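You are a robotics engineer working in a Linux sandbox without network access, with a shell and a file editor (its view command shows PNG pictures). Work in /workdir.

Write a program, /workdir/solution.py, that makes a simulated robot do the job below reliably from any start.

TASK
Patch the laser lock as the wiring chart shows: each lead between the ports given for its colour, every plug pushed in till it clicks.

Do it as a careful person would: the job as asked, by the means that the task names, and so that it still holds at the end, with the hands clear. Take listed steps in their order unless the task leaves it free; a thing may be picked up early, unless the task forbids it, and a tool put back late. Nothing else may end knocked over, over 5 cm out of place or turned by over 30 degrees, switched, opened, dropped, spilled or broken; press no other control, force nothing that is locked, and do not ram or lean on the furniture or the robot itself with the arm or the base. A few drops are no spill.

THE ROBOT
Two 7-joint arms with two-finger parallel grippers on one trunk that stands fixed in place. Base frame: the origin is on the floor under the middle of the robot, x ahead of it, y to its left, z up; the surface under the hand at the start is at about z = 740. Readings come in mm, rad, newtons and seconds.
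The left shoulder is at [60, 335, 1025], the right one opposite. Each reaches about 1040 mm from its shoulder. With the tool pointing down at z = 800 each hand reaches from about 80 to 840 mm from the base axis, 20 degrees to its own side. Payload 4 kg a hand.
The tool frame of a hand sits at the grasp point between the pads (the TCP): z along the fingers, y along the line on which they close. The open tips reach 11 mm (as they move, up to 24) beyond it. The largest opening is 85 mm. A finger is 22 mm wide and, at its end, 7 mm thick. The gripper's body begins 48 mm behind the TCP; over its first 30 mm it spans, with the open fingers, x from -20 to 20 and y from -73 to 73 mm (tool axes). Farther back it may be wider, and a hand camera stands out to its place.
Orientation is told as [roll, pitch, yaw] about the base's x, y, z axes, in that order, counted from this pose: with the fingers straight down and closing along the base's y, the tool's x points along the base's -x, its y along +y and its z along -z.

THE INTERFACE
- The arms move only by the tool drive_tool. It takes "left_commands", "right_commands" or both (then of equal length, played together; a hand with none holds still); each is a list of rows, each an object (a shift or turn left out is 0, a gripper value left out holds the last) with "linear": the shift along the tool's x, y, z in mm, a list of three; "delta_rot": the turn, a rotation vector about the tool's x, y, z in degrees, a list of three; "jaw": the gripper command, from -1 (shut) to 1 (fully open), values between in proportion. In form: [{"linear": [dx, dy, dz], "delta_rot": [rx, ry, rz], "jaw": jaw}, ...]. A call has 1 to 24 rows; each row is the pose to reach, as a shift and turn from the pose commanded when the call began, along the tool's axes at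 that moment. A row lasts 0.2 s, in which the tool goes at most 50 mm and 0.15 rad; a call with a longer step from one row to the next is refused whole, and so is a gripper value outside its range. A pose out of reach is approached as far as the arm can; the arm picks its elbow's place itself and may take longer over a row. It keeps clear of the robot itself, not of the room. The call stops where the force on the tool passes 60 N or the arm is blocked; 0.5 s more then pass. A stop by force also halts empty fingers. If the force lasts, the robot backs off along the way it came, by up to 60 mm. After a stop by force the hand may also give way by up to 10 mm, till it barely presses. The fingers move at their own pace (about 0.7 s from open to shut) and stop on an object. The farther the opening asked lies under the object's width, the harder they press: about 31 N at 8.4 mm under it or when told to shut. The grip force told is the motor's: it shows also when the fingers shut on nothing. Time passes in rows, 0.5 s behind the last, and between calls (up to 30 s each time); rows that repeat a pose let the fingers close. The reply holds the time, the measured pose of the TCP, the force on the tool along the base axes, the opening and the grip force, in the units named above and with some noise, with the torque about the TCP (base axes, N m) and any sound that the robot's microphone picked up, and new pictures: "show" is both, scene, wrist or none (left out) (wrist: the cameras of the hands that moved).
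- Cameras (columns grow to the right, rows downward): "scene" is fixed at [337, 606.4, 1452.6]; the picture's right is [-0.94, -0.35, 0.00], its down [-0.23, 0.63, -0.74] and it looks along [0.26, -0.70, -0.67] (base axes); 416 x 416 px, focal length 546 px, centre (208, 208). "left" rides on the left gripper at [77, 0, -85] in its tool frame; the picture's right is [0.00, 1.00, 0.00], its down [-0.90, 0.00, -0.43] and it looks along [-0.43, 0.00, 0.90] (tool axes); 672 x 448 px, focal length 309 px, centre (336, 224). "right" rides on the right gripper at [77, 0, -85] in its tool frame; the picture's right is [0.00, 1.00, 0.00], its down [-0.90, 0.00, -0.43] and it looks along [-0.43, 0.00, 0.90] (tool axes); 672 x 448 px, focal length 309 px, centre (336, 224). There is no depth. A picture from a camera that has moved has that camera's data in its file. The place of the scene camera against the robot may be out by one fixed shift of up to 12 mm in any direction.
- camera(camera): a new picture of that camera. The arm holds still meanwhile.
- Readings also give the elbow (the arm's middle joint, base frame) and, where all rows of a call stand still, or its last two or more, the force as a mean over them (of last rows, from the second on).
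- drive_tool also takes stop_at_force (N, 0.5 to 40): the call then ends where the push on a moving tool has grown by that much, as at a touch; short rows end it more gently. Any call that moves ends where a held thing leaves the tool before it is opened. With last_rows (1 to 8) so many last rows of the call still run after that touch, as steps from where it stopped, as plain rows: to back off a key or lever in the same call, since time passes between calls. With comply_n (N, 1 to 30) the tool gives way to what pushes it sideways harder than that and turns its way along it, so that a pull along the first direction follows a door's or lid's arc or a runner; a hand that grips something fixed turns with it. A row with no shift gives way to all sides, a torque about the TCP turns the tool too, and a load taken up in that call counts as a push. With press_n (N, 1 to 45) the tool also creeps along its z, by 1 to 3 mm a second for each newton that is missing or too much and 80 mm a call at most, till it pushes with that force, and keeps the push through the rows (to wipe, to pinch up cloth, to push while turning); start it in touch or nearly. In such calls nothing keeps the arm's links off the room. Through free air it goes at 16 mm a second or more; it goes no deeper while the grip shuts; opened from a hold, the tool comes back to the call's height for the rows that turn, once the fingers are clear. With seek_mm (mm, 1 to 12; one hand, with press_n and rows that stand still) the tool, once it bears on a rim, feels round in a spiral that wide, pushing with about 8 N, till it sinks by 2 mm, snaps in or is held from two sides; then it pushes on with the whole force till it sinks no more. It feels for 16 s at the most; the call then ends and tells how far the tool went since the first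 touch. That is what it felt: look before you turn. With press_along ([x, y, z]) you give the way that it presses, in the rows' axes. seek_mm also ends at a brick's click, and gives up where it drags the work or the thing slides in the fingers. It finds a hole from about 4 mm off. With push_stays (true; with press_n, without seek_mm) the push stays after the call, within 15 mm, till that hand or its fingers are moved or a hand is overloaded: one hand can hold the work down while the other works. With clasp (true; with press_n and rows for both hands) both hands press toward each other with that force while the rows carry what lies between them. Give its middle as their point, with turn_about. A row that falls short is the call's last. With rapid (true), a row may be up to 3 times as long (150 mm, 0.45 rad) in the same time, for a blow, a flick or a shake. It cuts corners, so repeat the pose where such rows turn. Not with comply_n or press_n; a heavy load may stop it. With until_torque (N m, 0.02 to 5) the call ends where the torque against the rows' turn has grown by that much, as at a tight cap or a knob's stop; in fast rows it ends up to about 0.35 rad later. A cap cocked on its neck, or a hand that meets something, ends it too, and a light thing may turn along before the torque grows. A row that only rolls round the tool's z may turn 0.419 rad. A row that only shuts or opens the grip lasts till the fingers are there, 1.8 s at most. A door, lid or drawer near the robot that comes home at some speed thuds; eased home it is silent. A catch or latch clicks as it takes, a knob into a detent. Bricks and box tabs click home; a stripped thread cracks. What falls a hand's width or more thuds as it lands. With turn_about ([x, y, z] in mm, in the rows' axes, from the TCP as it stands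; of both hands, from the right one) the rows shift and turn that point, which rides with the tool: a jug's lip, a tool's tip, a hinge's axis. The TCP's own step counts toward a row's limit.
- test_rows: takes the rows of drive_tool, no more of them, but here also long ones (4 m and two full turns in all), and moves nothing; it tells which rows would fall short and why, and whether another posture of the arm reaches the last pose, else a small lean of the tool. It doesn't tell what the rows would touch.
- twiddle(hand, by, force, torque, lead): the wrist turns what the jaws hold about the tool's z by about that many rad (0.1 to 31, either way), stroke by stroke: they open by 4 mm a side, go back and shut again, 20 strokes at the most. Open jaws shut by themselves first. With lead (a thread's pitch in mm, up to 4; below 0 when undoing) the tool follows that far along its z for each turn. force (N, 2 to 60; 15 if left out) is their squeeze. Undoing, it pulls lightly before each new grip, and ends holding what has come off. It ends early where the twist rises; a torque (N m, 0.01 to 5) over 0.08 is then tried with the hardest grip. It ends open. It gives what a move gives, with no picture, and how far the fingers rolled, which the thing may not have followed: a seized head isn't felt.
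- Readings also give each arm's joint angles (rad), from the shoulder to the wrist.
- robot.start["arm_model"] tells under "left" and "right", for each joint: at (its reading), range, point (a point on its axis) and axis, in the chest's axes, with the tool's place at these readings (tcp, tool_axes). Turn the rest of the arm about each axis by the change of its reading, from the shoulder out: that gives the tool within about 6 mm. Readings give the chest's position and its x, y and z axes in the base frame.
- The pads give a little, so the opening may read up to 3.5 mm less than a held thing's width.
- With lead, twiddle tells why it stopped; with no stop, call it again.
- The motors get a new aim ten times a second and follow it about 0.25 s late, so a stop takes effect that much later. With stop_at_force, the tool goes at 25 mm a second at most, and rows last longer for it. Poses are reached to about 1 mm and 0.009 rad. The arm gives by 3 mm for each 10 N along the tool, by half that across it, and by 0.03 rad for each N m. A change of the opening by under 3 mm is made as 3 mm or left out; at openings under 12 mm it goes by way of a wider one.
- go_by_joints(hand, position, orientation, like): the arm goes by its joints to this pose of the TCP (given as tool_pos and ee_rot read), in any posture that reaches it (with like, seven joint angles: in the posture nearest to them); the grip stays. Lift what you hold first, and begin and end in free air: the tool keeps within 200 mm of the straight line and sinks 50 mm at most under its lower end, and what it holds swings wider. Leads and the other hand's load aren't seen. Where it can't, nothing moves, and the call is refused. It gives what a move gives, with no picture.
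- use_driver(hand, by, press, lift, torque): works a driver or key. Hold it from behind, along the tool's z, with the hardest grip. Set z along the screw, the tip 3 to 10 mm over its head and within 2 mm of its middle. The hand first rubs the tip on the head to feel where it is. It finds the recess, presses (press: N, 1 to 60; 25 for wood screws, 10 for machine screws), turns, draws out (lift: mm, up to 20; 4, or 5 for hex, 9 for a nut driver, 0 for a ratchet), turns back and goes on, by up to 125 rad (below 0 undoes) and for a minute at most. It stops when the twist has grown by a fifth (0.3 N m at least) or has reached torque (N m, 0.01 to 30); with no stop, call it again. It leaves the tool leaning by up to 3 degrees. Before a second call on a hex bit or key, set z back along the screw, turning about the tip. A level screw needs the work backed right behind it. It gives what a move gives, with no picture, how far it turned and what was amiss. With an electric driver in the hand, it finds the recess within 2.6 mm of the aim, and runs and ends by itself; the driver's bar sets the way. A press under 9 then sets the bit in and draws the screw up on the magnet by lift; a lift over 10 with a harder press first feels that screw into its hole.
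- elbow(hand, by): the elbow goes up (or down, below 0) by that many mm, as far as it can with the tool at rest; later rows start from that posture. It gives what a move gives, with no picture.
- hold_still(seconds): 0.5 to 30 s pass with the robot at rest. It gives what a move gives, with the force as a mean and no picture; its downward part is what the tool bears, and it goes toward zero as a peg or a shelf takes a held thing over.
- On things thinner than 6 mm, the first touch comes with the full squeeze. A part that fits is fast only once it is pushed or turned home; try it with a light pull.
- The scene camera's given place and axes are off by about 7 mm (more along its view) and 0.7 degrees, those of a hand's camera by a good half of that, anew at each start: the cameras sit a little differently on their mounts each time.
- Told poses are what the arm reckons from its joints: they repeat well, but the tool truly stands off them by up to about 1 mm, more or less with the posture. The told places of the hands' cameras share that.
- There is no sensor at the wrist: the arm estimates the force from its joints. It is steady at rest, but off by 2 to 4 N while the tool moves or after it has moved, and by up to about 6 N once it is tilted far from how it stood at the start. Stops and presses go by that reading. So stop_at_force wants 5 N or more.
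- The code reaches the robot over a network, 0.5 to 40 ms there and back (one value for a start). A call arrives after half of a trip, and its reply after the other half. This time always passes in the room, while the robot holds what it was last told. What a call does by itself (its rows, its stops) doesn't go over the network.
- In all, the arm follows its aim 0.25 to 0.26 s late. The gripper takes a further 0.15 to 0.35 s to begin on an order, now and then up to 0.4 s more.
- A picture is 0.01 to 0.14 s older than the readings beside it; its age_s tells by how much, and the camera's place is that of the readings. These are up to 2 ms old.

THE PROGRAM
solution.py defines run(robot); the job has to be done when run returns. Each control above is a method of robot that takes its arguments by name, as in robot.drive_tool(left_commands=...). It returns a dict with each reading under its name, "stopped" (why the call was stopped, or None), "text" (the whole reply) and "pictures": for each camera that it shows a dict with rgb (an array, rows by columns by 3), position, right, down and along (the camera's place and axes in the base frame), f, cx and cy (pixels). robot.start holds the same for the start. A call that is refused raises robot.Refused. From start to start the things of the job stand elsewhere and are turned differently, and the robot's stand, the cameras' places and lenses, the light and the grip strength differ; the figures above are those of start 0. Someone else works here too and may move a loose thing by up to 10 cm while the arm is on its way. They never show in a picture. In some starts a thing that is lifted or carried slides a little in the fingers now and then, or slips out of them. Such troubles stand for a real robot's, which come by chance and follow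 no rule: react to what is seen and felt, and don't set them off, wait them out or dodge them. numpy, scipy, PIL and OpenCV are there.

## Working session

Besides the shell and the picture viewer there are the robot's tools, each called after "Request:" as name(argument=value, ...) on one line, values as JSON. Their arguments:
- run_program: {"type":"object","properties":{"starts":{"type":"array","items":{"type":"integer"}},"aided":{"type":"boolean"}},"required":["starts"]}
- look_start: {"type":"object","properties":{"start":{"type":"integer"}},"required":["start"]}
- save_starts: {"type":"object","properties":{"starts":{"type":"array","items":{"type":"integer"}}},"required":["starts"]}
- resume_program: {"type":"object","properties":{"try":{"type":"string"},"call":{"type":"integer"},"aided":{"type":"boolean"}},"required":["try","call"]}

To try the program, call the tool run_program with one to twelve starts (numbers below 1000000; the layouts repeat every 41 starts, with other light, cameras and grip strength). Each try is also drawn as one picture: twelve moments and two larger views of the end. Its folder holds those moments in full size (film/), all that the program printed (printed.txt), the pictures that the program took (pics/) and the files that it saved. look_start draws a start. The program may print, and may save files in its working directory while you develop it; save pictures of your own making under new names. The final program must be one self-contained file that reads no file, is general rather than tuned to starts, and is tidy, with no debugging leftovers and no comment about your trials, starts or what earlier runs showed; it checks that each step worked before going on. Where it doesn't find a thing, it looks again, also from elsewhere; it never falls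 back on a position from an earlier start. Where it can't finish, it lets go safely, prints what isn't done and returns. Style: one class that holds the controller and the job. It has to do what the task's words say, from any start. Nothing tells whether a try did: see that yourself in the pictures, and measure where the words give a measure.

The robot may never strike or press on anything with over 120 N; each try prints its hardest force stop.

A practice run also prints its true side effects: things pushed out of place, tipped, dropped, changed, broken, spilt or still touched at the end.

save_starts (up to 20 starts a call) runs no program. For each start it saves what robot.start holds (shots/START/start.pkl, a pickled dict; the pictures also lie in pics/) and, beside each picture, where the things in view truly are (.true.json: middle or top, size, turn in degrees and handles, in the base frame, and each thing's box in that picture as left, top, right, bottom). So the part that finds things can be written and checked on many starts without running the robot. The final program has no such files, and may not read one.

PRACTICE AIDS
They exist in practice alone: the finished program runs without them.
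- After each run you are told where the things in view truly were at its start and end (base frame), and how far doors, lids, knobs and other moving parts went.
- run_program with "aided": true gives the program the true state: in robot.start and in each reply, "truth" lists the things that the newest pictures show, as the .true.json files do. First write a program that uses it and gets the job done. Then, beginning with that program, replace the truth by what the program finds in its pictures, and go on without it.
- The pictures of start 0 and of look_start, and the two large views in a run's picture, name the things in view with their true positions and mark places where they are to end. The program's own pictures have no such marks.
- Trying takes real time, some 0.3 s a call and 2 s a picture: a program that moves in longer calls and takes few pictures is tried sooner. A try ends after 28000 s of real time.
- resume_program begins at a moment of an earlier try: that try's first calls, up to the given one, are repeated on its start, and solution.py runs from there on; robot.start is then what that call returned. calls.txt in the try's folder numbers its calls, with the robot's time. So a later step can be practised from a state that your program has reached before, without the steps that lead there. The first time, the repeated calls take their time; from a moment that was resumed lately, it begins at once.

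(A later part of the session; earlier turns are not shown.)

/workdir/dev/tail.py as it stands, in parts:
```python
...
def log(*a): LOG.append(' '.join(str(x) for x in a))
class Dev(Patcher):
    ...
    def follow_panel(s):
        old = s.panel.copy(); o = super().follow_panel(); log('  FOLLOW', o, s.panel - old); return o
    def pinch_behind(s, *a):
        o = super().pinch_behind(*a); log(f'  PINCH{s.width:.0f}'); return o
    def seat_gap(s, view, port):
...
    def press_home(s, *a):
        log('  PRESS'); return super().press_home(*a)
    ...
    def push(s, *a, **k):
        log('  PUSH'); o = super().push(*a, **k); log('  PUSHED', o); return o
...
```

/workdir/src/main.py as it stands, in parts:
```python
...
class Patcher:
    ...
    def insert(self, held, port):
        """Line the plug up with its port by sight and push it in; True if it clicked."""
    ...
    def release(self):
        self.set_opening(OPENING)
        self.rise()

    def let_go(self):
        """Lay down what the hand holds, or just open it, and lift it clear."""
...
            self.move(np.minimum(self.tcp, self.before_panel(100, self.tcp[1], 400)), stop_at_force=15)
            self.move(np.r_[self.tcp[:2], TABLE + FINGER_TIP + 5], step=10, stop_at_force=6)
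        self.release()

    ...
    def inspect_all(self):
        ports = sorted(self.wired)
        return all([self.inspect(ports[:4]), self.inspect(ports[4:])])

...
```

```bash
cd /workdir && sed -n 730,1014p src/main.py; cat dev/tail.py; cat dev/stress.py; cat dev/build.sh
```

```text
    def sight_plug(self, plug, tcp, tool):
        """Look at a plug from this pose; the plug as it now shows, and the view."""
        self.travel(tcp, tool, opening=0)
        view = self.look()
        near = [p for p in find_plugs(view, plug.colour) if np.linalg.norm(p.centre - plug.centre) < 20]
        plug = near[0] if near else fit_plug([view], plug, (3, 3, 0.7, 8, 2))
        if plug.score < 0.5 or (plug.score < 0.85 and len(trace_cord(view, plug)) < 3):
            raise Setback(f"the {plug.colour} plug is not where it was seen")
        return plug, view

    def hover(self, plug, above):
        """Bring the open fingers just over a plug; they come down shut and part the cords that hang over it."""
        tcp, tool = self.grip_pose(plug)
        tcp = tcp + (plug.centre[2] - TABLE + PLUG_RADIUS + 1.5) * UP
        cover = plug_clutter(above, plug)
        offsets = [v for v in range(-26, 27, 2) if self.clearance(tcp + v * tool[:, 1], tool) > 2]
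        if 0 not in offsets:
            raise Setback(f"there is no room for the fingers at the {plug.colour} plug")
        offset = min(offsets, key=lambda v: cover[np.abs(STRIPS - v) < 11].mean() + 0.002 * abs(v))
        landing = tcp + (offset * tool[:, 1] if offset else 4 * UP)
        self.travel(np.r_[landing[:2], TRAVEL_HEIGHT], tool, opening=0)
        if not self.move(landing, tool, stop_at_force=7):
            if self.tcp[2] > landing[2] + 10:
                raise Setback(f"something is in the way over the {plug.colour} plug")
            self.drive(3 * UP)
        if offset:
            self.reach(np.r_[tcp[:2], self.tcp[2]], tool, stop_at_force=7)
        if cover[UNDER_FINGERS].mean() > 0.05:
            self.set_opening(OPENING + 14)
        self.drive(opening=OPENING, rest=3)

    def pick(self, plug):
        """Take a plug by its boot; the plug in the tool's frame."""
        ahead = np.r_[(plug.centre + 25 * plug.axes[:, 0])[:2], TRAVEL_HEIGHT]
        plug, above = self.sight_plug(plug, ahead, tool_frame(heading(plug.axes)))
        self.hover(plug, above)
        close = self.look()
        nearly = fit_plug([close], plug, (3, 3, 1, 8, 3))
        if nearly.score < 0.5:
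            raise Setback(f"the {plug.colour} plug is no longer where it was")
        both = fit_plug([above, close], nearly, (3, 3, 1.5, 5, 6))
        plug = both if np.linalg.norm(nearly.centre - plug.centre) < 3 else nearly
        tcp, tool = self.grip_pose(plug)
        if np.linalg.norm((tcp - self.tcp)[:2]) > 2:
            self.reach(np.r_[tcp[:2], self.tcp[2]], tool, stop_at_force=7)
        self.move(tcp, tool, step=4, rest=1, stop_at_force=7)
        if self.tcp[2] > tcp[2] + 4.5:
            raise Setback(f"something lies under the fingers at the {plug.colour} plug")
        self.set_opening(0)
        if not 11.0 < self.width < 14.5:
            raise Setback(f"the fingers did not close on the {plug.colour} plug alone")
        held = make_plug(plug.colour, self.tool.T @ (plug.centre - self.tcp) * [1, 0, 1],
                         self.tool.T @ frame(heading(self.tool @ TOOL_DOWN), elevation(plug.axes)))
        if nose_covered(above, plug):
            self.carry(self.tcp + 2 * UP - 30 * plug.axes[:, 0] * [1, 1, 0], self.tool)
        self.carry(self.tcp + 25 * UP, self.tool, rest=2)
        return self.measure_held(held, self.look())

    def tug(self, plug):
        """Draw a plug that can't be taken where it lies out into the open by its cord."""
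        plug, view = self.sight_plug(plug, np.r_[plug.centre[:2], TABLE + 230], tool_frame())
        options = []
        for index, (place, yaw) in enumerate(trace_cord(view, plug)):
            tcp, tool = np.r_[place[:2], TABLE + FINGER_TIP], tool_frame((yaw + 90) % 180 - 90)
            cover = clutter(view, plug.colour, place, yaw, 3.0)[UNDER_FINGERS].mean()
            if index > 0 and self.clearance(tcp, tool) > 6:
                options.append((cover + 0.01 * index + self.strain(self.hand, tcp, tool) ** 2, tcp, tool))
        if not options:
            raise Setback(f"the {plug.colour} plug's cord can't be reached")
        _, tcp, tool = min(options, key=lambda option: option[0])
        self.travel(np.r_[tcp[:2], TRAVEL_HEIGHT], tool)
        self.reach(tcp + 12 * UP, tool, stop_at_force=7)
        self.move(tcp - 2 * UP, tool, step=2, stop_at_force=5)
        self.set_opening(0)
        if self.width < 1.0:
            raise Setback(f"the fingers missed the {plug.colour} cord")
        axes = frame(self.panel[3])
        depth, side, _ = (plug.centre - self.panel[:3]) @ axes
        room = max(0.0, (tcp - self.panel[:3]) @ axes[:, 0] + 250)
        self.carry(self.tcp + 8 * UP - min(max(depth + 90, 45), room) * axes[:, 0], tool)
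        self.carry(self.tcp - np.sign(side) * 25 * axes[:, 1], tool)
        self.release()

    def measure_held(self, held, view):
        """How the plug now sits in the fingers, in the tool's frame."""
        tcp, tool = self.tcp, self.tool
        plug = fit_plug([view], make_plug(held.colour, tcp + tool @ held.centre, tool @ held.axes), (3, 2, 0.7, 0.4, 8))
        if self.width < 10 or plug.score < 0.4:
            raise Setback(f"the {held.colour} plug slipped in the fingers")
        return make_plug(held.colour, tool.T @ (plug.centre - tcp), tool.T @ plug.axes, plug.score)

    def carry(self, tcp, tool, **options):
        """Move with a plug in the hand, stopping if its cord snags."""
        if not self.move(tcp, tool, stop_at_force=10, **options):
            raise Setback("the plug could not be carried on")

    def aim(self, held, tip):
        """The pose that holds the plug square to the panel with its pin's tip at this place."""
        axes = frame(self.panel[3])
        tool = axes @ held.axes.T
        return tip - PIN_TIP * axes[:, 0] - tool @ held.centre, tool

    def bring(self, held, port):
        """Carry the plug over the other leads to the front of its port."""
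        inward = frame(self.panel[3])[:, 0]
        place = port_places(self.panel)[port]
        tcp, tool = self.aim(held, place - 28 * inward)
        height = tcp[2] + CARRY_HEIGHT - place[2]
        retreat = max(0.0, (self.tcp - tcp) @ inward)
        self.carry(np.r_[self.tcp[:2], height], self.tool)
        if retreat > 5:
            self.carry(self.tcp - (retreat + 5) * inward, self.tool)
        self.carry(np.r_[tcp[:2], height], tool)
        self.carry(tcp, tool, rest=3)

    def insert(self, held, port):
        """Line the plug up with its port by sight and push it in; True if it clicked."""
        axes = frame(self.panel[3])
        view = self.look()
        held = self.measure_held(held, view)
        ports, pixels = match_holes(view, self.panel, 4.0)
        place = port_places(self.panel)[port]
        if port in ports:
            # The hole lies on its line of sight, as near as can be to where it was expected.
            place = on_plane(view, pixels[ports.index(port)], place, UP - 0.3 * axes[:, 0])
        elif self.ports_shown(view) < 2:
            raise Setback(f"{PORT_NAMES[port]} does not show where it was")
        for left, up in ((0, 0), (0, 2.5), (0, -2.5), (2.5, 0), (-2.5, 0), (0, 5), (0, -5)):
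            tcp, tool = self.aim(held, place + axes @ [-5, left, up])
            if self.clearance(tcp + 13 * axes[:, 0], tool) < 0.5:
                raise Setback(f"the {held.colour} plug sits badly in the fingers")
            self.carry(tcp, tool, within=0.8, rest=2)
            outcome = self.push(feel_rim=True)
            if outcome != "rim":
                return outcome == "click"
        raise Setback(f"the {held.colour} plug did not find its way into {PORT_NAMES[port]}")

    def push(self, feel_rim):
        """Push toward the panel, step by step, then take the load off the arm.

        Tells "click", "rim" if the pin stands on the port's rim and gives no way, or else "short".
        """
        axes = frame(self.panel[3])
        start, idle, step, touch, outcome = self.tcp, self.force, 6 * axes[:, 0], None, "short"
        for _ in range(18):
            went_on = self.drive(step, step=2, rest=2)
            depth, (load, *sideways) = (self.tcp - start) @ axes[:, 0], (idle - self.force) @ axes
            if touch is None and load > 4:
                touch = depth, load
            if "snap" in str(self.now.get("heard", "")):
                outcome = "click"
            elif feel_rim and touch and load > touch[1] + 10 and depth - touch[0] < 0.06 * (load - touch[1]):
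                outcome = "rim"
            if outcome != "short" or depth > 17 or load > HARDEST_PUSH or not went_on:
                break
            step = axes @ np.r_[3.0, -0.1 * np.array(sideways)]
        self.drive(self.tcp - self.commanded[self.hand][0] + 0.5 * axes[:, 0], step=5, rest=2)
        return outcome

    def pinch_behind(self, port, gap, height):
        """Shut the fingers behind the boot of a plug that stands out of its port by this gap; True if they hold."""
        tcp = port_places(self.panel)[port] + frame(self.panel[3]) @ [BEHIND_BOOT - gap - 3, 0, height]
        self.travel(np.r_[tcp[:2], TRAVEL_HEIGHT], tool_frame(self.panel[3]))
        self.reach(tcp, rest=1, stop_at_force=7)
        self.set_opening(0)
        return self.width > 1.5

    def press_home(self, port, gap):
        """Push a plug that is part way in from behind its boot; True if it is home, else it is laid on the table."""
        home = self.pinch_behind(port, gap, 15) and self.push(feel_rim=False) == "click"
        if home:
            self.release()
        else:
            self.let_go()
            self.follow_panel()
        return home

    def release(self):
        self.set_opening(OPENING)
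        self.rise()

    def let_go(self):
        """Lay down what the hand holds, or just open it, and lift it clear."""
        if 1.5 < self.width < OPENING - 4 and self.tcp[2] > TABLE + 30:
            self.move(np.minimum(self.tcp, self.before_panel(100, self.tcp[1], 400)), stop_at_force=15)
            self.move(np.r_[self.tcp[:2], TABLE + FINGER_TIP + 5], step=10, stop_at_force=6)
        self.release()

    # ------------------------------------------------------------------ the whole job

    def seat_gap(self, view, port):
        """How far the plug in a port stands out from home, or None if no plug of its colour shows there."""
        axes = frame(self.panel[3])
        home = port_places(self.panel)[port] - KNURL_FRONT * axes[:, 0]
        plug = fit_plug([view], make_plug(self.wired[port], home - 3 * axes[:, 0], axes), (8, 2, 0.1, 5, 2))
        gap, aside, _ = (home - plug.centre) @ axes
        return gap if plug.score > 0.35 and abs(aside) < 8 and gap < 20 else None

    def inspect(self, ports):
        """Look whether these ports have their plugs, and see to those that stand out; True if all are home."""
        middle = port_places(self.panel)[ports, 1].mean()
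        self.travel(self.before_panel(25, middle, 150), tool_frame(), opening=FULL_OPENING)
        view = self.look()
        holes = match_holes(view, self.panel, 3.0)[0]
        if self.ports_shown(view) < 3 and self.follow_panel():
            raise Setback("the lock has moved")
        for port in ports:
            gap = self.seat_gap(view, port)
            if gap is None and port not in holes or port in self.filled and gap is not None and gap < 4:
                continue
            self.filled.discard(port)
            if port in holes:
                continue
            if gap > 7:
                self.pinch_behind(port, min(gap, 8), 0)
                self.let_go()
            elif gap < 2 or self.press_home(port, gap):
                self.filled.add(port)
            return False
        return self.filled.issuperset(ports)

    def inspect_all(self):
        ports = sorted(self.wired)
        return all([self.inspect(ports[:4]), self.inspect(ports[4:])])

    def patch_one(self):
        """Put one more plug into its port, or else make one easier to take."""
        plugs = self.survey()
        if not plugs:
            self.inspect_all()
            return
        plug, port, hand = self.choose(plugs)
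        self.use(hand)
        stuck = self.clearance(*self.grip_pose(plug)) < 3 or self.failures(plug) % 3 == 2
        self.tried.append(plug)
        if stuck:
            self.tug(plug)
            return
        held = self.pick(plug)
        self.bring(held, port)
        if self.insert(held, port):
            self.filled.add(port)
        self.release()
        if port not in self.filled:
            self.follow_panel()
            self.inspect([port])

    def prepare(self):
        """Find the lock, read the chart and calibrate both hands."""
        self.use("right")
        panel = self.find_panel()
        if panel is None:
            raise Setback("the lock's ports were not found")
        self.panels[self.hand] = panel
        if not self.wiring:
            self.read_chart()
        for hand in ("right", "left"):
            self.use(hand)
            self.calibrate(panel)
        self.prepared = True

    def run(self):
        for self.hand in SIDE:
            self.trust_readings()
            self.park()
        done = False
        for _ in range(ROUNDS):
            try:
                if not self.prepared:
                    self.prepare()
                elif len(self.filled) < len(self.wired):
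                    self.patch_one()
                elif done := self.inspect_all():
                    break
            except Setback as setback:
                print(f"Trying again: {setback}.")
                self.let_go()
        self.park()
        if not done:
            missing = [PORT_NAMES[port] for port in sorted(self.wired) if port not in self.filled]
            print("Not done:", "no plug is home in " + ", ".join(missing) if missing else "the patching was not confirmed")


def run(robot):
    Patcher(robot).run()


# ===== development wrapper (not part of the final program) =====
import pickle, traceback
np.set_printoptions(suppress=True, precision=1, linewidth=200)
LOG = []
def log(*a): LOG.append(' '.join(str(x) for x in a))
class Dev(Patcher):
    truth = []
    def __init__(s, robot):
        super().__init__(robot); s.D = []; s.depth = 0; s.calls = 0
        for name in ('drive_tool', 'camera', 'go_by_joints', 'elbow', 'hold_still'):
            def wrap(f, name=name):
                def g(**kw):
                    s.calls += 1
                    o = f(**kw)
                    if 'truth' in o and name == 'camera': s.truth = o['truth']
                    if name == 'camera': s.lastpic = o['pictures'][kw['camera']]
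                    else:
                        h = s.hand
                        ex = [l for l in o['text'].split('\n') if not l.startswith(('left', 'right', 'chest', 'time'))]
                        log(f"      #{s.calls} {name[:5]} {h[0]} t{o['time_s']} p{o[h+'_tool_pos']} r{np.degrees(o[h+'_ee_rot'])} F{np.array(o.get(h+'_mean force',o[h+'_contact_force']))} w{o[h+'_width']} q{np.array(o[h+'_joint angles'])}", *ex)
                    return o
                return g
            setattr(s, '_' + name, wrap(getattr(robot, name)))
        s.robot = SimpleNamespace(start=robot.start, Refused=robot.Refused, test_rows=robot.test_rows, **{n: getattr(s, '_' + n) for n in ('drive_tool', 'camera', 'go_by_joints', 'elbow', 'hold_still')})
    def look(s):
        v = super().look()
        import sys
        log(f'      #{s.calls} LOOK {sys._getframe(1).f_code.co_name}')
        s.D.append(dict(call=s.calls, tag=sys._getframe(1).f_code.co_name, hand=s.hand, pic={k: x for k, x in s.lastpic.items() if k != 'rgb'}, truth=s.truth, tool=(s.tcp, s.tool), width=s.width, mount=s.mounts[s.hand].copy(), panel=s.panels.get(s.hand), filled=set(s.filled)))
        return v
    def err(s, colour, c, A):
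        T = [t for t in s.truth if t['name'] == colour + ' plug']
        if not T: return ''
        t = min(T, key=lambda t: np.linalg.norm(c - t['centre']))
        return f"| truth {t['centre']} yaw {t['yaw']+90} tilt {t['tilt']} err {c - t['centre']}"
    def desc(s, p): return f"{p.colour} {p.centre} yaw {heading(p.axes):.0f} pitch {elevation(p.axes):.1f} score {p.score:.2f} {getattr(p,'clutter',0):.3f} {s.err(p.colour, p.centre, p.axes)}"
    def calibrate(s, *a):
        super().calibrate(*a); m = s.mounts[s.hand]
        ch = [t for t in s.truth if 'chassis' in t['name']]
        log('CAL', s.hand, s.panel, m[:3], np.degrees(m[3:]), *([s.panel[:3] - np.r_[np.array(ch[0]['centre'][:2]) - 66 * frame(ch[0]['yaw'] + 90)[:2, 0], 782]] if ch else []))
    def survey(s, *a):
        P = super().survey(*a)
        for p in P: log('   seen', s.desc(p))
        return P
    def choose(s, *a):
        o = super().choose(*a); log('CHOOSE', s.desc(o[0]), *o[1:], f'#{s.calls}'); return o
    def measure_held(s, held, view):
        o = super().measure_held(held, view)
        log('  HELD', o.centre, f'tilt {elevation(TOOL_DOWN @ o.axes):.1f}', 'prior', held.centre, s.desc(make_plug(o.colour, s.tcp + s.tool @ o.centre, s.tool @ o.axes, o.score))); return o
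    def tug(s, *a):
        log('  TUG'); return super().tug(*a)
    def follow_panel(s):
        old = s.panel.copy(); o = super().follow_panel(); log('  FOLLOW', o, s.panel - old); return o
    def pinch_behind(s, *a):
        o = super().pinch_behind(*a); log(f'  PINCH{s.width:.0f}'); return o
    def seat_gap(s, view, port):
        o = super().seat_gap(view, port); log('  G' + str(port) + ':' + ('None' if o is None else f'{o:.1f}')); return o
    def press_home(s, *a):
        log('  PRESS'); return super().press_home(*a)
    def read_chart(s):
        super().read_chart(); log('  WIRING', 'ok' if s.wiring == {"yellow": [1, 4], "blue": [2, 3], "green": [5, 7], "red": [6, 8]} else s.wiring)
    def push(s, *a, **k):
        log('  PUSH'); o = super().push(*a, **k); log('  PUSHED', o); return o
def run(robot):
    global print
    real = print
    def print(*a): log('PRINT', *a)
    d = Dev(robot)
    try: d.run()
    except Exception: log('EXC', traceback.format_exc()); real(traceback.format_exc()[-400:])
    finally:
        open('log.txt', 'w').write('\n'.join(LOG) + '\n'); pickle.dump(d.D, open('D.pkl', 'wb'))
        real(len(d.filled), 'filled; t', d.now['time_s'], '; notes', sum(l.startswith('PRINT') for l in LOG))

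# ===== stress: deliberate drops and short pushes =====
class Dev(Dev):
    drops = 0; shorts = 0; armed = False
    def bring(s, held, port):
        if not hasattr(s, 'rng'): s.rng = np.random.default_rng(int(abs(s.panel[0] * 1000)))
        s.armed = s.drops < DROPS and s.rng.random() < 0.55; s.k = 0
        try: super().bring(held, port)
        finally: s.armed = False
    def carry(s, tcp, tool, **o):
        if s.armed:
            s.k += 1
            if s.k >= 2 and (o.get('rest') or s.rng.random() < 0.7):
                s.armed = False; s.drops += 1; f = s.rng.uniform(0.2, 1)
                t = s.tool @ Rotation.from_rotvec(f * turn_between(s.tool, tool), degrees=True).as_matrix()
                super().carry(s.tcp + f * (tcp - s.tcp), t)
                s.set_opening(OPENING); raise Setback('DEVDROP')
        super().carry(tcp, tool, **o)
    def push(s, feel_rim):
        global HARDEST_PUSH
        if feel_rim and s.shorts < SHORTS: s.shorts += 1; HARDEST_PUSH = 6.0
        try: return super().push(feel_rim=feel_rim)
        finally: HARDEST_PUSH = 45.0
DROPS, SHORTS = 5, 2
cd /workdir; cat src/main.py dev/tail.py $1 > solution.py; python3 -m py_compile solution.py && python3 -m pyflakes src/main.py 2>/dev/null
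```

```bash
cd /workdir && python3 - <<'E'
import sys; sys.path.insert(0,'dev')
s=open('src/main.py').read()
old=s[s.index("        for port in ports:\n            gap = self.seat_gap(view, port)"):s.index("    def inspect_all(self):")]
new='''        for port in ports:
            gap = self.seat_gap(view, port)
            if gap is None:
                # Only an open hole proves a port empty; a plug that clicked may be hidden by a cord.
                if port in holes:
                    self.filled.discard(port)
            elif gap < (4 if port in self.filled else 2):
                self.filled.add(port)
            else:
                self.reseat(port, gap)
                return False
        return self.filled.issuperset(ports)

'''
s=s.replace(old,new)
old=s[s.index("    def press_home(self, port, gap):"):s.index("    def release(self):")]
new='''    def reseat(self, port, gap):
        """Push a plug that stands out of its port home from behind its boot, or else lay it on the table."""
        self.filled.discard(port)
        if gap > 7:
            self.pinch_behind(port, min(gap, 8), 0)
        elif self.pinch_behind(port, gap, 15) and self.push(feel_rim=False) == "click":
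            self.filled.add(port)
            self.release()
            return
        self.let_go()
        self.follow_panel()

'''
s=s.replace(old,new)
open('src/main.py','w').write(s)
t=open('dev/tail.py').read()
t=t.replace("""    def press_home(s, *a):
        log('  PRESS'); return super().press_home(*a)""","""    def reseat(s, *a):
        log('  PRESS'); return super().reseat(*a)""")
open('dev/tail.py','w').write(t)
E
bash dev/build.sh dev/stress.py; cat dev/sum.py
```

```text
"""compact digest of runs: python3 dev/sum.py RUNPREFIX [-v]"""
import sys,glob,re,numpy as np
for run in sorted(glob.glob(f'/workdir/runs/{sys.argv[1]}*')):
    print('==',run.split('/')[-1]); push=None; line=''
    for l in open(run+'/log.txt'):
        l=l.rstrip()
        m=re.match(r'\s+#(\d+) (\w+) (\w) t([\d.]+) p\[(.*?)\] r\[(.*?)\] F\[(.*?)\] w([\d.-]+)',l)
        if m:
            call=m[1]
            if push is not None: push.append((float(m[5].split(',')[0]),[float(x) for x in m[7].split()]))
            if 'stopped' in l and 'stopped: None' not in l: line+=f' STOP#{call}'
            if 'thud' in l: line+=f' THUD#{call}'
        elif l.startswith('CHOOSE'):
            if line: print(line)
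            m=re.match(r'CHOOSE (\w+) \[(.*?)\] yaw (\S+) pitch \S+ score (\S+) (\S+).* (\d) (\w+) (#\d+)',l); c=[round(float(x)) for x in m[2].split()][:2]
            line=f' {m[8]} {m[1][0]}{c} y{m[3]} s{m[4]} c{float(m[5]):.2f} ->{m[6]}{m[7][0]}'
        elif l.startswith('  HELD'):
            m=re.match(r'  HELD \[(.*?)\] tilt (\S+)',l); h=[float(x) for x in m[1].split()]; line+=f' H({h[0]:.0f},{h[2]:.0f},{float(m[2]):.0f})'
        elif l.startswith('  PUSHED'):
            F=np.array([p[1] for p in push]); line+=f' F{-F[:,0].min():.0f} adv{push[-1][0]-push[0][0]:.0f} '+('ok' if 'click' in l else l.split()[-1].upper()); push=None
        elif l.startswith('  PUSH'): push=[]
        elif l.startswith('  ') and l[2].isupper(): line+=' '+l.strip()[:60]
        elif l.startswith('PRINT'): line+=f' !#{call} '+l[6:].replace('Trying again: ','')
        elif l.startswith('EXC'): line+=' EXC'
    print(line)
```

Request:
run_program(starts=[3,6,5])

```text
start 3: the program ran to its end; ended at 1078 s after 685 calls; force stops 0; side effects: none; picture: runs/014_start3/film.png
truly, at the start (base frame, mm): yellow patch lead middle [295.0, -6.0, 743.0]; yellow plug middle [367.0, 83.0, 746.0], turned -56.0 degrees; yellow plug middle [404.0, 28.0, 746.0], turned -56.0 degrees; blue patch lead middle [303.0, 177.0, 743.0]; blue plug middle [402.0, 235.0, 746.0], turned -76.0 degrees; blue plug middle [418.0, 171.0, 746.0], turned -76.0 degrees; green patch lead middle [248.0, -186.0, 743.0]; green plug middle [359.0, -177.0, 746.0], turned -101.0 degrees; green plug middle [352.0, -234.0, 746.0], turned -99.0 degrees; red patch lead middle [292.0, -111.0, 744.0]; red plug middle [394.0, -57.0, 746.0], turned -77.0 degrees; red plug middle [406.0, -120.0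, 746.0], turned -80.0 degrees; coil spacer middle [530.0, -387.0, 779.0], turned -90.0 degrees; wiring chart middle [767.0, -139.0, 898.0], turned -90.0 degrees; coil spacer middle [530.0, -435.0, 779.0], turned -90.0 degrees; lock chassis middle [567.0, 30.0, 790.0], turned -90.0 degrees
truly, at the end (base frame, mm): yellow patch lead middle [381.0, 123.0, 762.0]; yellow plug middle [486.0, 192.0, 782.0], turned -90.0 degrees; yellow plug middle [485.0, 54.0, 782.0], turned -91.0 degrees; blue patch lead middle [379.0, 186.0, 761.0]; blue plug middle [483.0, 146.0, 781.0], turned -90.0 degrees; blue plug middle [434.0, 116.0, 752.0], turned -173.0 degrees; green patch lead middle [377.0, -38.0, 764.0]; green plug middle [484.0, 8.0, 782.0], turned -90.0 degrees; green plug middle [484.0, -84.0, 782.0], turned -90.0 degrees; red patch lead middle [378.0, -77.0, 762.0]; red plug middle [484.0, -38.0, 781.0], turned -91.0 degrees; red plug middle [484.0, -130.0, 782.0], turned -91.0 degrees; heat shield middle [490.0, 435.0, 797.0], turned -90.0 degrees; coil spacer middle [530.0, -387.0, 779.0], turned -90.0 degrees; coil spacer middle [530.0, -435.0, 779.0], turned -90.0 degrees; coil spacer middle [530.0, -483.0, 779.0], turned -90.0 degrees
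7 filled; t 1077.9 ; notes 18

start 6: the program ran to its end; ended at 729 s after 447 calls; force stops 0; side effects: none; picture: runs/014_start6/film.png
truly, at the start (base frame, mm): yellow patch lead middle [329.0, 235.0, 744.0]; yellow plug middle [453.0, 199.0, 746.0], turned -119.0 degrees; yellow plug middle [386.0, 152.0, 746.0], turned -118.0 degrees; blue patch lead middle [312.0, 272.0, 744.0]; blue plug middle [411.0, 328.0, 746.0], turned -77.0 degrees; blue plug middle [426.0, 265.0, 747.0], turned -80.0 degrees; green patch lead middle [297.0, -48.0, 743.0]; green plug middle [411.0, -62.0, 746.0], turned -114.0 degrees; green plug middle [384.0, -123.0, 746.0], turned -114.0 degrees; red patch lead middle [331.0, 88.0, 743.0]; red plug middle [446.0, 95.0, 746.0], turned -103.0 degrees; red plug middle [431.0, 31.0, 746.0], turned -103.0 degrees; lock chassis middle [628.0, 95.0, 790.0], turned -90.0 degrees; coil spacer middle [580.0, -287.0, 779.0], turned -90.0 degrees; trap coil middle [450.0, -329.0, 749.0], turned -86.0 degrees; coil spacer middle [580.0, -335.0, 779.0], turned -90.0 degrees
truly, at the end (base frame, mm): yellow patch lead middle [441.0, 186.0, 763.0]; yellow plug middle [546.0, 118.0, 782.0], turned -90.0 degrees; blue patch lead middle [439.0, 203.0, 768.0]; blue plug middle [545.0, 210.0, 782.0], turned -91.0 degrees; blue plug middle [545.0, 164.0, 783.0], turned -91.0 degrees; green patch lead middle [442.0, 5.0, 762.0]; green plug middle [546.0, 72.0, 782.0], turned -89.0 degrees; green plug middle [545.0, -20.0, 782.0], turned -89.0 degrees; red patch lead middle [439.0, -14.0, 763.0]; red plug middle [546.0, 26.0, 782.0], turned -90.0 degrees; red plug middle [546.0, -65.0, 782.0], turned -91.0 degrees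; heat shield middle [540.0, 535.0, 797.0], turned -90.0 degrees; coil spacer middle [580.0, -383.0, 779.0], turned -90.0 degrees; coil spacer middle [580.0, -335.0, 779.0], turned -90.0 degrees; trap coil middle [450.0, -329.0, 749.0], turned -86.0 degrees; steel nozzle middle [415.0, 510.0, 762.0], turned -90.0 degrees
8 filled; t 729.1 ; notes 7

start 5: the program ran to its end; ended at 645 s after 402 calls; force stops 0; side effects: none; picture: runs/014_start5/film.png
truly, at the start (base frame, mm): yellow patch lead middle [300.0, 64.0, 743.0]; yellow plug middle [412.0, 85.0, 746.0], turned -96.0 degrees; yellow plug middle [405.0, 19.0, 746.0], turned -96.0 degrees; blue patch lead middle [321.0, 268.0, 743.0]; blue plug middle [430.0, 234.0, 746.0], turned -124.0 degrees; blue plug middle [394.0, 179.0, 746.0], turned -124.0 degrees; green patch lead middle [269.0, -249.0, 743.0]; green plug middle [354.0, -173.0, 746.0], turned -65.0 degrees; green plug middle [382.0, -233.0, 746.0], turned -65.0 degrees; red patch lead middle [271.0, -14.0, 743.0]; red plug middle [385.0, -23.0, 746.0], turned -112.0 degrees; red plug middle [360.0, -85.0, 746.0], turned -112.0 degrees; heat shield middle [490.0, 435.0, 797.0], turned -90.0 degrees; lock chassis middle [564.0, -36.0, 790.0], turned -90.0 degrees; steel nozzle middle [365.0, 410.0, 762.0], turned -90.0 degrees; coil spacer middle [530.0, -387.0, 779.0], turned -90.0 degrees
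truly, at the end (base frame, mm): yellow patch lead middle [377.0, 57.0, 761.0]; yellow plug middle [481.0, 125.0, 781.0], turned -89.0 degrees; yellow plug middle [482.0, -13.0, 781.0], turned -91.0 degrees; blue patch lead middle [379.0, 55.0, 766.0]; blue plug middle [482.0, 79.0, 781.0], turned 91.0 degrees; blue plug middle [481.0, 34.0, 782.0], turned 89.0 degrees; green patch lead middle [376.0, -119.0, 762.0]; green plug middle [482.0, -59.0, 781.0], turned -90.0 degrees; green plug middle [481.0, -151.0, 782.0], turned -90.0 degrees; red patch lead middle [377.0, -136.0, 764.0]; red plug middle [482.0, -105.0, 782.0], turned -91.0 degrees; red plug middle [482.0, -197.0, 783.0], turned -91.0 degrees; heat shield middle [490.0, 435.0, 797.0], turned -90.0 degrees; coil spacer middle [530.0, -387.0, 779.0], turned -90.0 degrees; coil spacer middle [530.0, -435.0, 779.0], turned -90.0 degrees; coil spacer middle [530.0, -483.0, 779.0], turned -90.0 degrees
8 filled; t 645.3 ; notes 6
```

```bash
cd /workdir && python3 dev/sum.py 014 | cut -c1-260
```

```text
== 014_start3
 WIRING ok FOLLOW False [0. 0. 0. 0.]
 #31 r[404, -122] y10 s1.00 c0.00 ->8r H(-5,22,-10) H(-5,22,-8) F10 adv2 SHORT FOLLOW False [0. 0. 0. 0.] G8:10.4 PRESS PINCH7 FOLLOW False [0. 0. 0. 0.] FOLLOW False [0. 0. 0. 0.]
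 #70 r[429, -127] y11 s1.00 c0.00 ->8r H(-6,22,-10) THUD#83 !#83 DEVDROP. FOLLOW False [0. 0. 0. 0.]
 #89 r[392, -59] y20 s1.00 c0.00 ->6r H(-5,22,-10) H(-6,22,-8) F9 adv2 SHORT FOLLOW False [0. 0. 0. 0.] G6:5.6 PRESS PINCH7 F20 adv6 ok FOLLOW False [0. 0. 0. 0.]
 #129 b[399, 235] y14 s1.00 c0.00 ->2l H(-5,21,-10) H(-6,22,-8) F18 adv8 ok FOLLOW False [0. 0. 0. 0.]
 #158 y[366, 81] y34 s1.00 c0.00 ->1l H(-6,21,-10) !#171 DEVDROP.
 #175 b[419, 164] y40 s1.00 c0.07 ->3l H(-6,21,-12) !#190 DEVDROP. FOLLOW False [0. 0. 0. 0.]
 #196 y[408, 28] y-5 s1.00 c0.00 ->4l H(-5,20,-11) H(-6,21,-10) F13 adv8 ok
 #221 g[358, -178] y-11 s1.00 c0.00 ->5r H(-6,22,-10) THUD#235 !#235 DEVDROP. FOLLOW False [0. 0. 0. 0.]
 #241 g[381, -140] y-7 s1.00 c0.00 ->5r H(-5,22,-10) THUD#254 !#254 DEVDROP. FOLLOW False [0. 0. 0. 0.]
 #260 g[421, -63] y2 s1.00 c0.01 ->5r H(-5,21,-11) H(-5,22,-11) F18 adv8 ok FOLLOW False [0. 0. 0. 0.]
 #289 g[356, -228] y-66 s1.00 c0.00 ->7r H(-6,21,-10) H(-5,21,-8) F18 adv8 ok FOLLOW False [0. 0. 0. 0.]
 #318 r[428, -129] y-19 s1.00 c0.00 ->8r H(-5,21,-11) H(-6,22,-11) F18 adv9 ok FOLLOW False [0. 0. 0. 0.]
 #346 y[409, 126] y14 s1.00 c0.21 ->1l H(-6,21,-10) H(-6,21,-10) F10 adv8 ok
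 #375 b[454, 128] y-26 s0.94 c0.02 ->3l TUG STOP#382 !#382 the plug could not be carried on.
 #386 b[449, 120] y-40 s1.00 c0.00 ->3l TUG STOP#391 STOP#393 !#393 the plug could not be carried on.
 #397 b[444, 115] y-52 s1.00 c0.00 ->3l TUG STOP#402 STOP#404 !#404 the plug could not be carried on.
 #427 b[444, 116] y-54 s1.00 c0.00 ->3l TUG STOP#433 STOP#435 !#435 the plug could not be carried on.
 #458 b[444, 117] y-53 s1.00 c0.00 ->3l TUG STOP#464 STOP#466 !#466 the plug could not be carried on.
 #489 b[444, 118] y-53 s1.00 c0.00 ->3l TUG STOP#497 !#497 the plug could not be carried on.
 #520 b[444, 120] y-52 s0.94 c0.00 ->3l TUG STOP#526 STOP#528 !#528 the plug could not be carried on.
 #551 b[443, 119] y-55 s0.96 c0.00 ->3l TUG STOP#559 !#559 the plug could not be carried on.
 #582 b[442, 120] y-57 s0.99 c0.00 ->3r TUG STOP#589 !#589 the plug could not be carried on.
 #613 b[438, 119] y-60 s1.00 c0.00 ->3r TUG STOP#620 !#620 the plug could not be carried on.
 #644 b[437, 118] y-62 s1.00 c0.00 ->3r TUG STOP#651 !#651 the plug could not be carried on.
 #675 b[436, 118] y-65 s1.00 c0.00 ->3r TUG STOP#682 !#682 the plug could not be carried on. !#685 Not done: no plug is home in SERVO ERROR
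== 014_start5
 WIRING ok FOLLOW False [0. 0. 0. 0.]
 #31 y[408, 84] y-5 s1.00 c0.00 ->1l H(-4,21,-12) H(-4,22,-12) F7 adv1 SHORT FOLLOW False [0. 0. 0. 0.] G1:6.6 PRESS PINCH7 F20 adv6 ok FOLLOW False [0. 0. 0. 0.]
 #70 g[351, -175] y25 s1.00 c0.00 ->5r H(-6,23,-13) H(-7,23,-10) F11 adv4 SHORT FOLLOW False [0. 0. 0. 0.] G5:4.3 PRESS PINCH7 F15 adv4 ok FOLLOW False [0. 0. 0. 0.]
 #110 g[383, -226] y-39 s1.00 c0.00 ->7r H(-6,22,-14) THUD#123 !#123 DEVDROP.
 #127 g[447, -174] y-23 s1.00 c0.00 ->7r H(-6,22,-13) THUD#140 !#140 DEVDROP. FOLLOW False [0. 0. 0. 0.]
 #146 b[428, 236] y-34 s1.00 c0.00 ->2l H(-5,23,-12) !#161 DEVDROP. FOLLOW False [0. 0. 0. 0.]
 #167 b[418, 74] y10 s1.00 c0.00 ->2l H(-6,23,-10) H(-7,24,-8) F26 adv9 ok
 #195 g[456, -178] y-21 s1.00 c0.00 ->7r H(-6,22,-13) !#209 DEVDROP. FOLLOW False [0. 0. 0. 0.]
 #215 r[381, -21] y-22 s1.00 c0.01 ->6r H(-5,21,-14) H(-6,22,-12) F12 adv8 ok
 #240 y[403, 18] y-21 s1.00 c0.01 ->4r H(-5,20,-13) !#254 DEVDROP.
 #258 y[453, -14] y-29 s1.00 c0.00 ->4r H(-4,20,-13) H(-6,21,-14) F21 adv8 ok FOLLOW False [0. 0. 0. 0.]
 #287 b[408, 151] y33 s1.00 c0.21 ->3l H(-6,23,-12) STOP#299 !#299 the plug could not be carried on. FOLLOW False [0. 0. 0. 0.]
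 #305 b[415, 159] y35 s1.00 c0.01 ->3l H(-5,22,-12) H(-6,23,-10) F14 adv7 ok FOLLOW False [0. 0. 0. 0.]
 #333 g[447, -184] y-26 s0.97 c0.00 ->7r TUG STOP#339
 #346 g[402, -159] y-27 s1.00 c0.00 ->7r H(-6,22,-12) H(-7,23,-11) F18 adv7 ok
 #372 r[355, -89] y-18 s1.00 c0.00 ->8r H(-6,21,-13) H(-8,22,-13) F23 adv9 ok G1:2.3 G2:1.7 G3:2.2 G4:1.7 G5:0.7 G6:-0.1 G7:0.6 G8:-0.7
== 014_start6
 WIRING ok
 #29 b[423, 262] y10 s1.00 c0.00 ->3l H(-5,21,-12) !#43 DEVDROP.
 #47 y[450, 197] y-28 s1.00 c0.00 ->1l H(-5,20,-14) !#61 DEVDROP.
 #65 b[409, 332] y32 s1.00 c0.00 ->2l H(-5,21,-11) H(-6,22,-9) F6 adv2 SHORT FOLLOW False [0. 0. 0. 0.] G2:7.4 PRESS PINCH7 FOLLOW False [0. 0. 0. 0.]
 #100 y[476, 243] y-14 s1.00 c0.04 ->1l H(-6,21,-13) THUD#113 !#113 DEVDROP.
 #117 y[500, 249] y-23 s1.00 c0.00 ->1l H(-5,20,-12) !#130 DEVDROP.
 #134 g[408, -64] y-24 s1.00 c0.00 ->7r H(-6,21,-11) !#149 DEVDROP.
 #153 g[497, -22] y-23 s1.00 c0.00 ->5r H(-6,21,-13) H(-7,22,-9) F6 adv2 SHORT FOLLOW False [0. 0. 0. 0.] G5:8.1 PRESS PINCH7 FOLLOW False [0. 0. 0. 0.]
 #189 g[388, -124] y-69 s1.00 c0.00 ->7r H(-6,22,-9) H(-7,23,-8) F17 adv9 ok
 #216 g[489, 77] y4 s1.00 c0.00 ->5l H(-6,20,-12) H(-7,21,-10) F17 adv8 ok
 #243 r[428, 29] y-13 s1.00 c0.00 ->8l H(-4,21,-12) H(-5,22,-11) F18 adv9 ok
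 #270 r[449, 98] y27 s1.00 c0.00 ->6l H(-6,22,-10) H(-8,23,-9) F20 adv9 ok
 #297 y[382, 142] y-52 s0.90 c0.00 ->4l H(-6,21,-12) H(-4,21,-10) F18 adv9 ok
 #324 y[502, 252] y-12 s0.98 c0.00 ->1l H(-6,21,-13) H(-6,21,-11) F18 adv8 ok
 #350 b[502, 164] y-33 s1.00 c0.18 ->3l STOP#359 !#359 something lies under the fingers at the blue plug.
 #363 b[504, 165] y-33 s1.00 c0.19 ->3l STOP#372 !#372 something lies under the fingers at the blue plug.
 #376 b[503, 165] y-33 s1.00 c0.13 ->3l TUG STOP#381
 #388 b[504, 190] y-48 s1.00 c0.00 ->2l H(-6,20,-22) H(-6,20,-19) F20 adv11 ok
 #416 b[457, 138] y-38 s0.90 c0.24 ->3l H(-5,22,-11) H(-4,22,-9) F11 adv8 ok G1:-0.1 G2:-0.2 G3:-0.1 G4:-0.2 G5:0.5 G6:0.5 G7:1.1 G8:0.4
```

View /workdir/runs/014_start3/film.png

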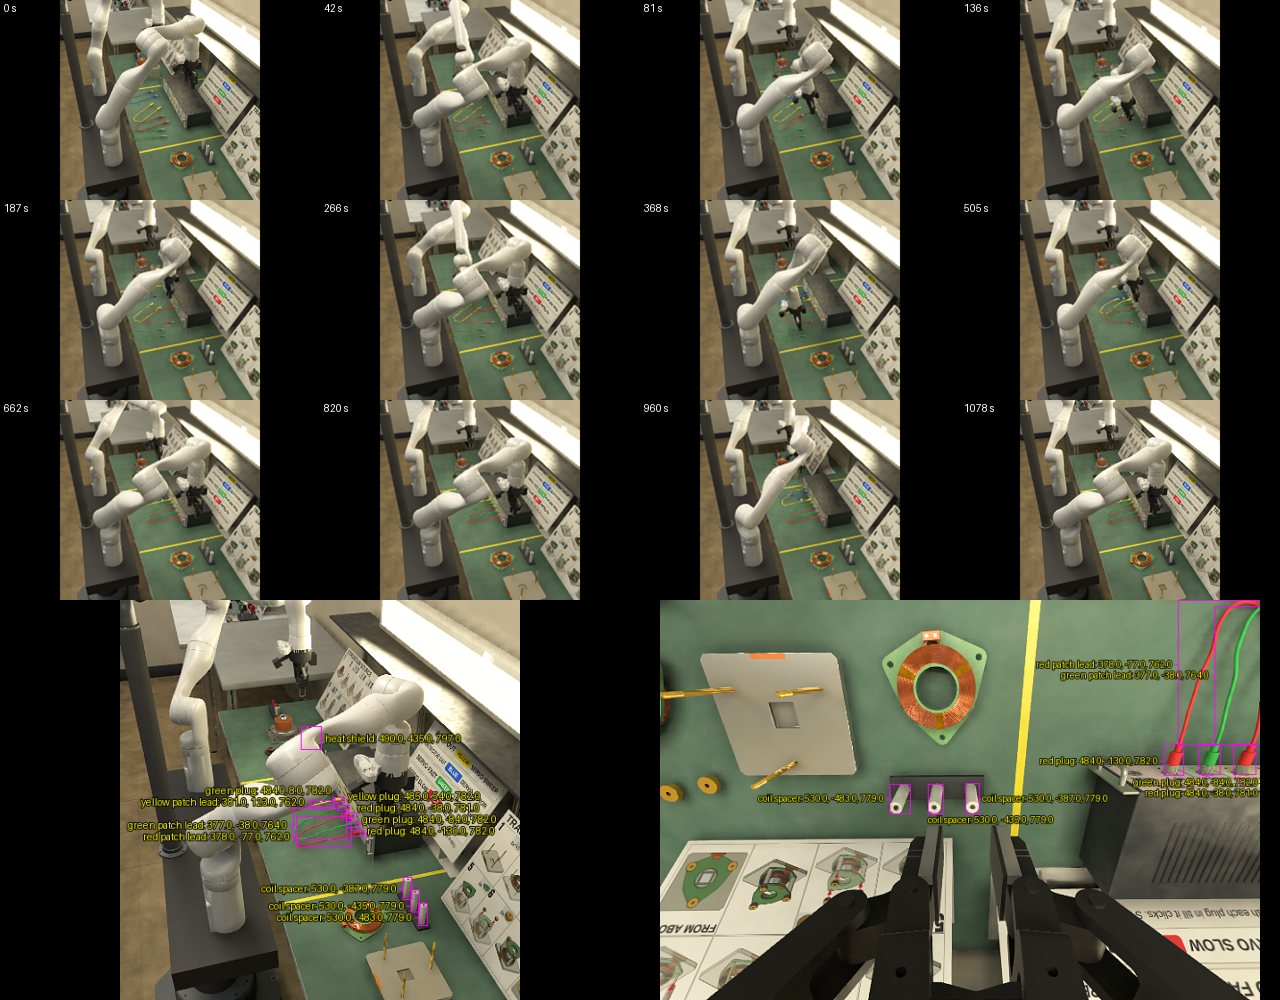

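```bash
cd /workdir && cat dev/s1.py; grep -n "LOOK" runs/014_start3/log.txt | tail -45 | awk '{print $2,$4}' | tr '\n' ' '; echo; awk '/#375/,/#396/' runs/014_start3/log.txt | cut -c1-250
```

```text
import sys
from off import *
D=load(sys.argv[1]); calls=[int(a) for a in sys.argv[2:]]
ims=[cv2.imread(d['file'])[::-1,::-1] for d in D if d['call'] in calls]
while len(ims)%2: ims.append(ims[0]*0)
cv2.imwrite('/tmp/a.png',np.vstack([np.hstack(ims[i:i+2]) for i in range(0,len(ims),2)]))
#532 survey #534 survey #536 survey #539 survey #542 survey #545 survey #548 survey #551 survey #554 sight_plug #563 survey #565 survey #567 survey #570 survey #573 survey #576 survey #579 survey #582 survey #584 sight_plug #593 survey #595 survey #598 survey #601 survey #604 survey #607 survey #610 survey #613 survey #615 sight_plug #624 survey #626 survey #629 survey #632 survey #635 survey #638 survey #641 survey #644 survey #646 sight_plug #655 survey #657 survey #660 survey #663 survey #666 survey #669 survey #672 survey #675 survey #677 sight_plug 
      #375 LOOK survey
   seen blue [453.8 128.2 746.6] yaw -26 pitch -0.4 score 0.94 0.021 
CHOOSE blue [453.8 128.2 746.6] yaw -26 pitch -0.4 score 0.94 0.021  3 left #375
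  TUG
      #376 drive l t601.7 p[454.0, 128.3, 969.7] r[ 0.   0.  -0.1] F[-0.4 -2.1 -0.9] w0.0 q[-0.3  0.8 -1.3  1.6  0.8  1.4  2. ]
      #377 LOOK sight_plug
      #378 drive l t603.3 p[406.1, 144.8, 890.1] r[ -0.3   0.1 -20.5] F[-0.9 -1.4  0.9] w22.9 q[-0.3  0.9 -1.4  1.9  0.9  1.2  2.1]
      #379 drive l t608.4 p[406.0, 144.3, 775.3] r[ -0.2   0.1 -20.5] F[-1.8 -2.7  1.4] w22.9 q[-0.2  1.  -1.2  2.   1.2  1.   1.9]
      #380 drive l t610.3 p[406.6, 144.5, 763.9] r[  0.2   0.  -20.5] F[-0.9 -2.1  4.7] w22.9 q[-0.2  1.  -1.1  2.   1.2  1.   1.9]
      #381 drive l t612.0 p[406.0, 143.3, 763.9] r[  0.    0.  -20.5] F[-1.4 -4.1  6.1] w2.9 q[-0.2  1.  -1.1  2.   1.2  1.   1.9]
      #382 drive l t613.3 p[402.9, 145.3, 765.1] r[  0.3  -0.2 -20.4] F[ 3.8 -2.5  2. ] w2.9 q[-0.2  1.  -1.1  2.   1.2  1.   1.9] stopped in row 1 (left hand): the force on the tool changed by as much as was asked; the commanded pose now lies on the
PRINT Trying again: the plug could not be carried on.
      #383 drive l t615.3 p[402.6, 144.9, 764.8] r[  0.2  -0.2 -20.3] F[-0.1 -2.5  0.6] w22.9 q[-0.2  1.  -1.1  2.   1.2  1.   1.9]
      #384 drive l t616.8 p[400.3, 144.0, 889.1] r[  0.2  -0.2 -20.8] F[-0.3 -3.1 -0.4] w22.9 q[-0.3  0.8 -1.4  1.9  0.9  1.2  2.1]
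      #385 drive l t618.7 p[437.1, 29.1, 1008.5] r[ 0.   0.3 -0.1] F[ 0.1 -2.4 -0.7] w22.9 q[ 0.   0.8 -1.3  1.4  0.7  1.5  1.9]
      #386 LOOK survey
   seen blue [449.  120.4 746.6] yaw -40 pitch -0.2 score 1.00 0.000 
CHOOSE blue [449.  120.4 746.6] yaw -40 pitch -0.2 score 1.00 0.000  3 left #386
  TUG
      #387 drive l t620.3 p[448.2, 120.0, 968.6] r[ 0.   0.2 -0.1] F[ 0.1 -3.4 -0.3] w0.0 q[-0.2  0.8 -1.3  1.6  0.7  1.4  2. ]
      #388 LOOK sight_plug
      #389 drive l t622.2 p[405.9, 146.5, 888.8] r[ -0.1   0.1 -26.5] F[ 0.3 -1.9  1. ] w22.9 q[-0.3  0.9 -1.4  1.9  0.9  1.2  2.2]
      #390 drive l t627.3 p[406.0, 146.8, 775.1] r[ -0.1   0.1 -26.5] F[ 0.1 -3.  -0.4] w22.9 q[-0.2  1.  -1.2  2.   1.2  1.   2. ]
      #391 drive l t629.3 p[406.5, 146.3, 763.9] r[  0.    0.1 -26.5] F[-1.5 -2.2  0.9] w22.9 q[-0.2  1.1 -1.1  2.   1.2  1.   2. ] stopped in row 7 (left hand): the force on the tool changed by as much as was asked; the commanded pose now lies on th
      #392 drive l t630.9 p[406.9, 146.3, 764.2] r[  0.    0.  -26.4] F[-1.1 -2.   1.8] w2.9 q[-0.2  1.1 -1.1  2.   1.2  1.   2. ]
      #393 drive l t632.1 p[404.5, 147.6, 766.4] r[  0.2  -0.4 -26. ] F[ 4.9 -1.6  2.5] w2.9 q[-0.2  1.  -1.1  2.   1.2  1.   2. ] stopped in row 1 (left hand): the force on the tool changed by as much as was asked; the commanded pose now lies on the
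PRINT Trying again: the plug could not be carried on.
      #394 drive l t634.5 p[405.0, 147.8, 766.6] r[  0.3  -0.4 -25.9] F[ 0.9 -2.5  1.2] w22.9 q[-0.2  1.  -1.1  2.   1.2  1.   2. ]
      #395 drive l t636.1 p[403.4, 147.4, 888.2] r[  0.1  -0.2 -26.5] F[-0.4 -1.8  0.1] w22.9 q[-0.3  0.9 -1.4  1.9  0.9  1.2  2.2]
      #396 drive l t638.0 p[437.6, 29.3, 1008.7] r[-0.1  0.5 -0.2] F[ 0.4 -1.6 -0.1] w22.9 q[ 0.   0.8 -1.3  1.4  0.7  1.5  1.9]
```

```bash
cd /workdir/dev && python3 s1.py 014_start3 375 377 433 677 2>&1; python3 s1.py 014_start3 375 377 399 677; awk '/#67[5-9]/,/#686/' ../runs/014_start3/log.txt | cut -c1-130 | head -14
```

```text
      #675 LOOK survey
   seen blue [435.5 117.5 746.5] yaw -65 pitch -0.5 score 1.00 0.000 
CHOOSE blue [435.5 117.5 746.5] yaw -65 pitch -0.5 score 1.00 0.000  3 right #675
  TUG
      #676 drive r t1055.9 p[436.3, 117.6, 970.1] r[0.1 0.1 0. ] F[-1.1  1.   0.9] w0.0 q[ 0.5  0.9 -1.1  1.   0.8  1.6  1.8]
      #677 LOOK sight_plug
      #678 drive r t1058.3 p[411.3, 162.0, 890.3] r[  0.    0.2 -54.1] F[-2.2 -0.4 -0.3] w22.9 q[ 0.6  1.  -0.9  1.1  0.7  1.4  0.
      #679 drive r t1063.4 p[410.7, 161.6, 776.2] r[  0.    0.1 -54.1] F[-2.   0.7 -0.2] w22.9 q[ 0.6  1.1 -0.8  1.2  0.8  1.1  0.
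      #680 drive r t1065.5 p[411.2, 161.6, 763.6] r[  0.    0.1 -54.1] F[-2.6  0.5  3.2] w22.9 q[ 0.6  1.1 -0.8  1.2  0.8  1.1  0.
      #681 drive r t1067.7 p[410.5, 161.8, 764.0] r[  0.    0.  -53.8] F[-2.9  0.   4.7] w2.9 q[ 0.6  1.1 -0.8  1.2  0.8  1.1  0.8
      #682 drive r t1069.2 p[404.9, 159.3, 767.1] r[  0.5  -0.3 -54.1] F[2.2 0.7 1.5] w2.9 q[ 0.6  1.1 -0.8  1.2  0.8  1.1  0.7] s
PRINT Trying again: the plug could not be carried on.
      #683 drive r t1070.9 p[402.9, 159.9, 767.3] r[  0.6  -0.3 -54.1] F[0.2 1.5 1.2] w22.9 q[ 0.6  1.1 -0.8  1.2  0.8  1.1  0.7]
      #684 drive r t1072.4 p[400.7, 160.8, 890.0] r[  0.6  -0.3 -54.1] F[-1.2  0.3 -0.3] w22.9 q[ 0.6  1.  -0.8  1.1  0.7  1.3  0.
```

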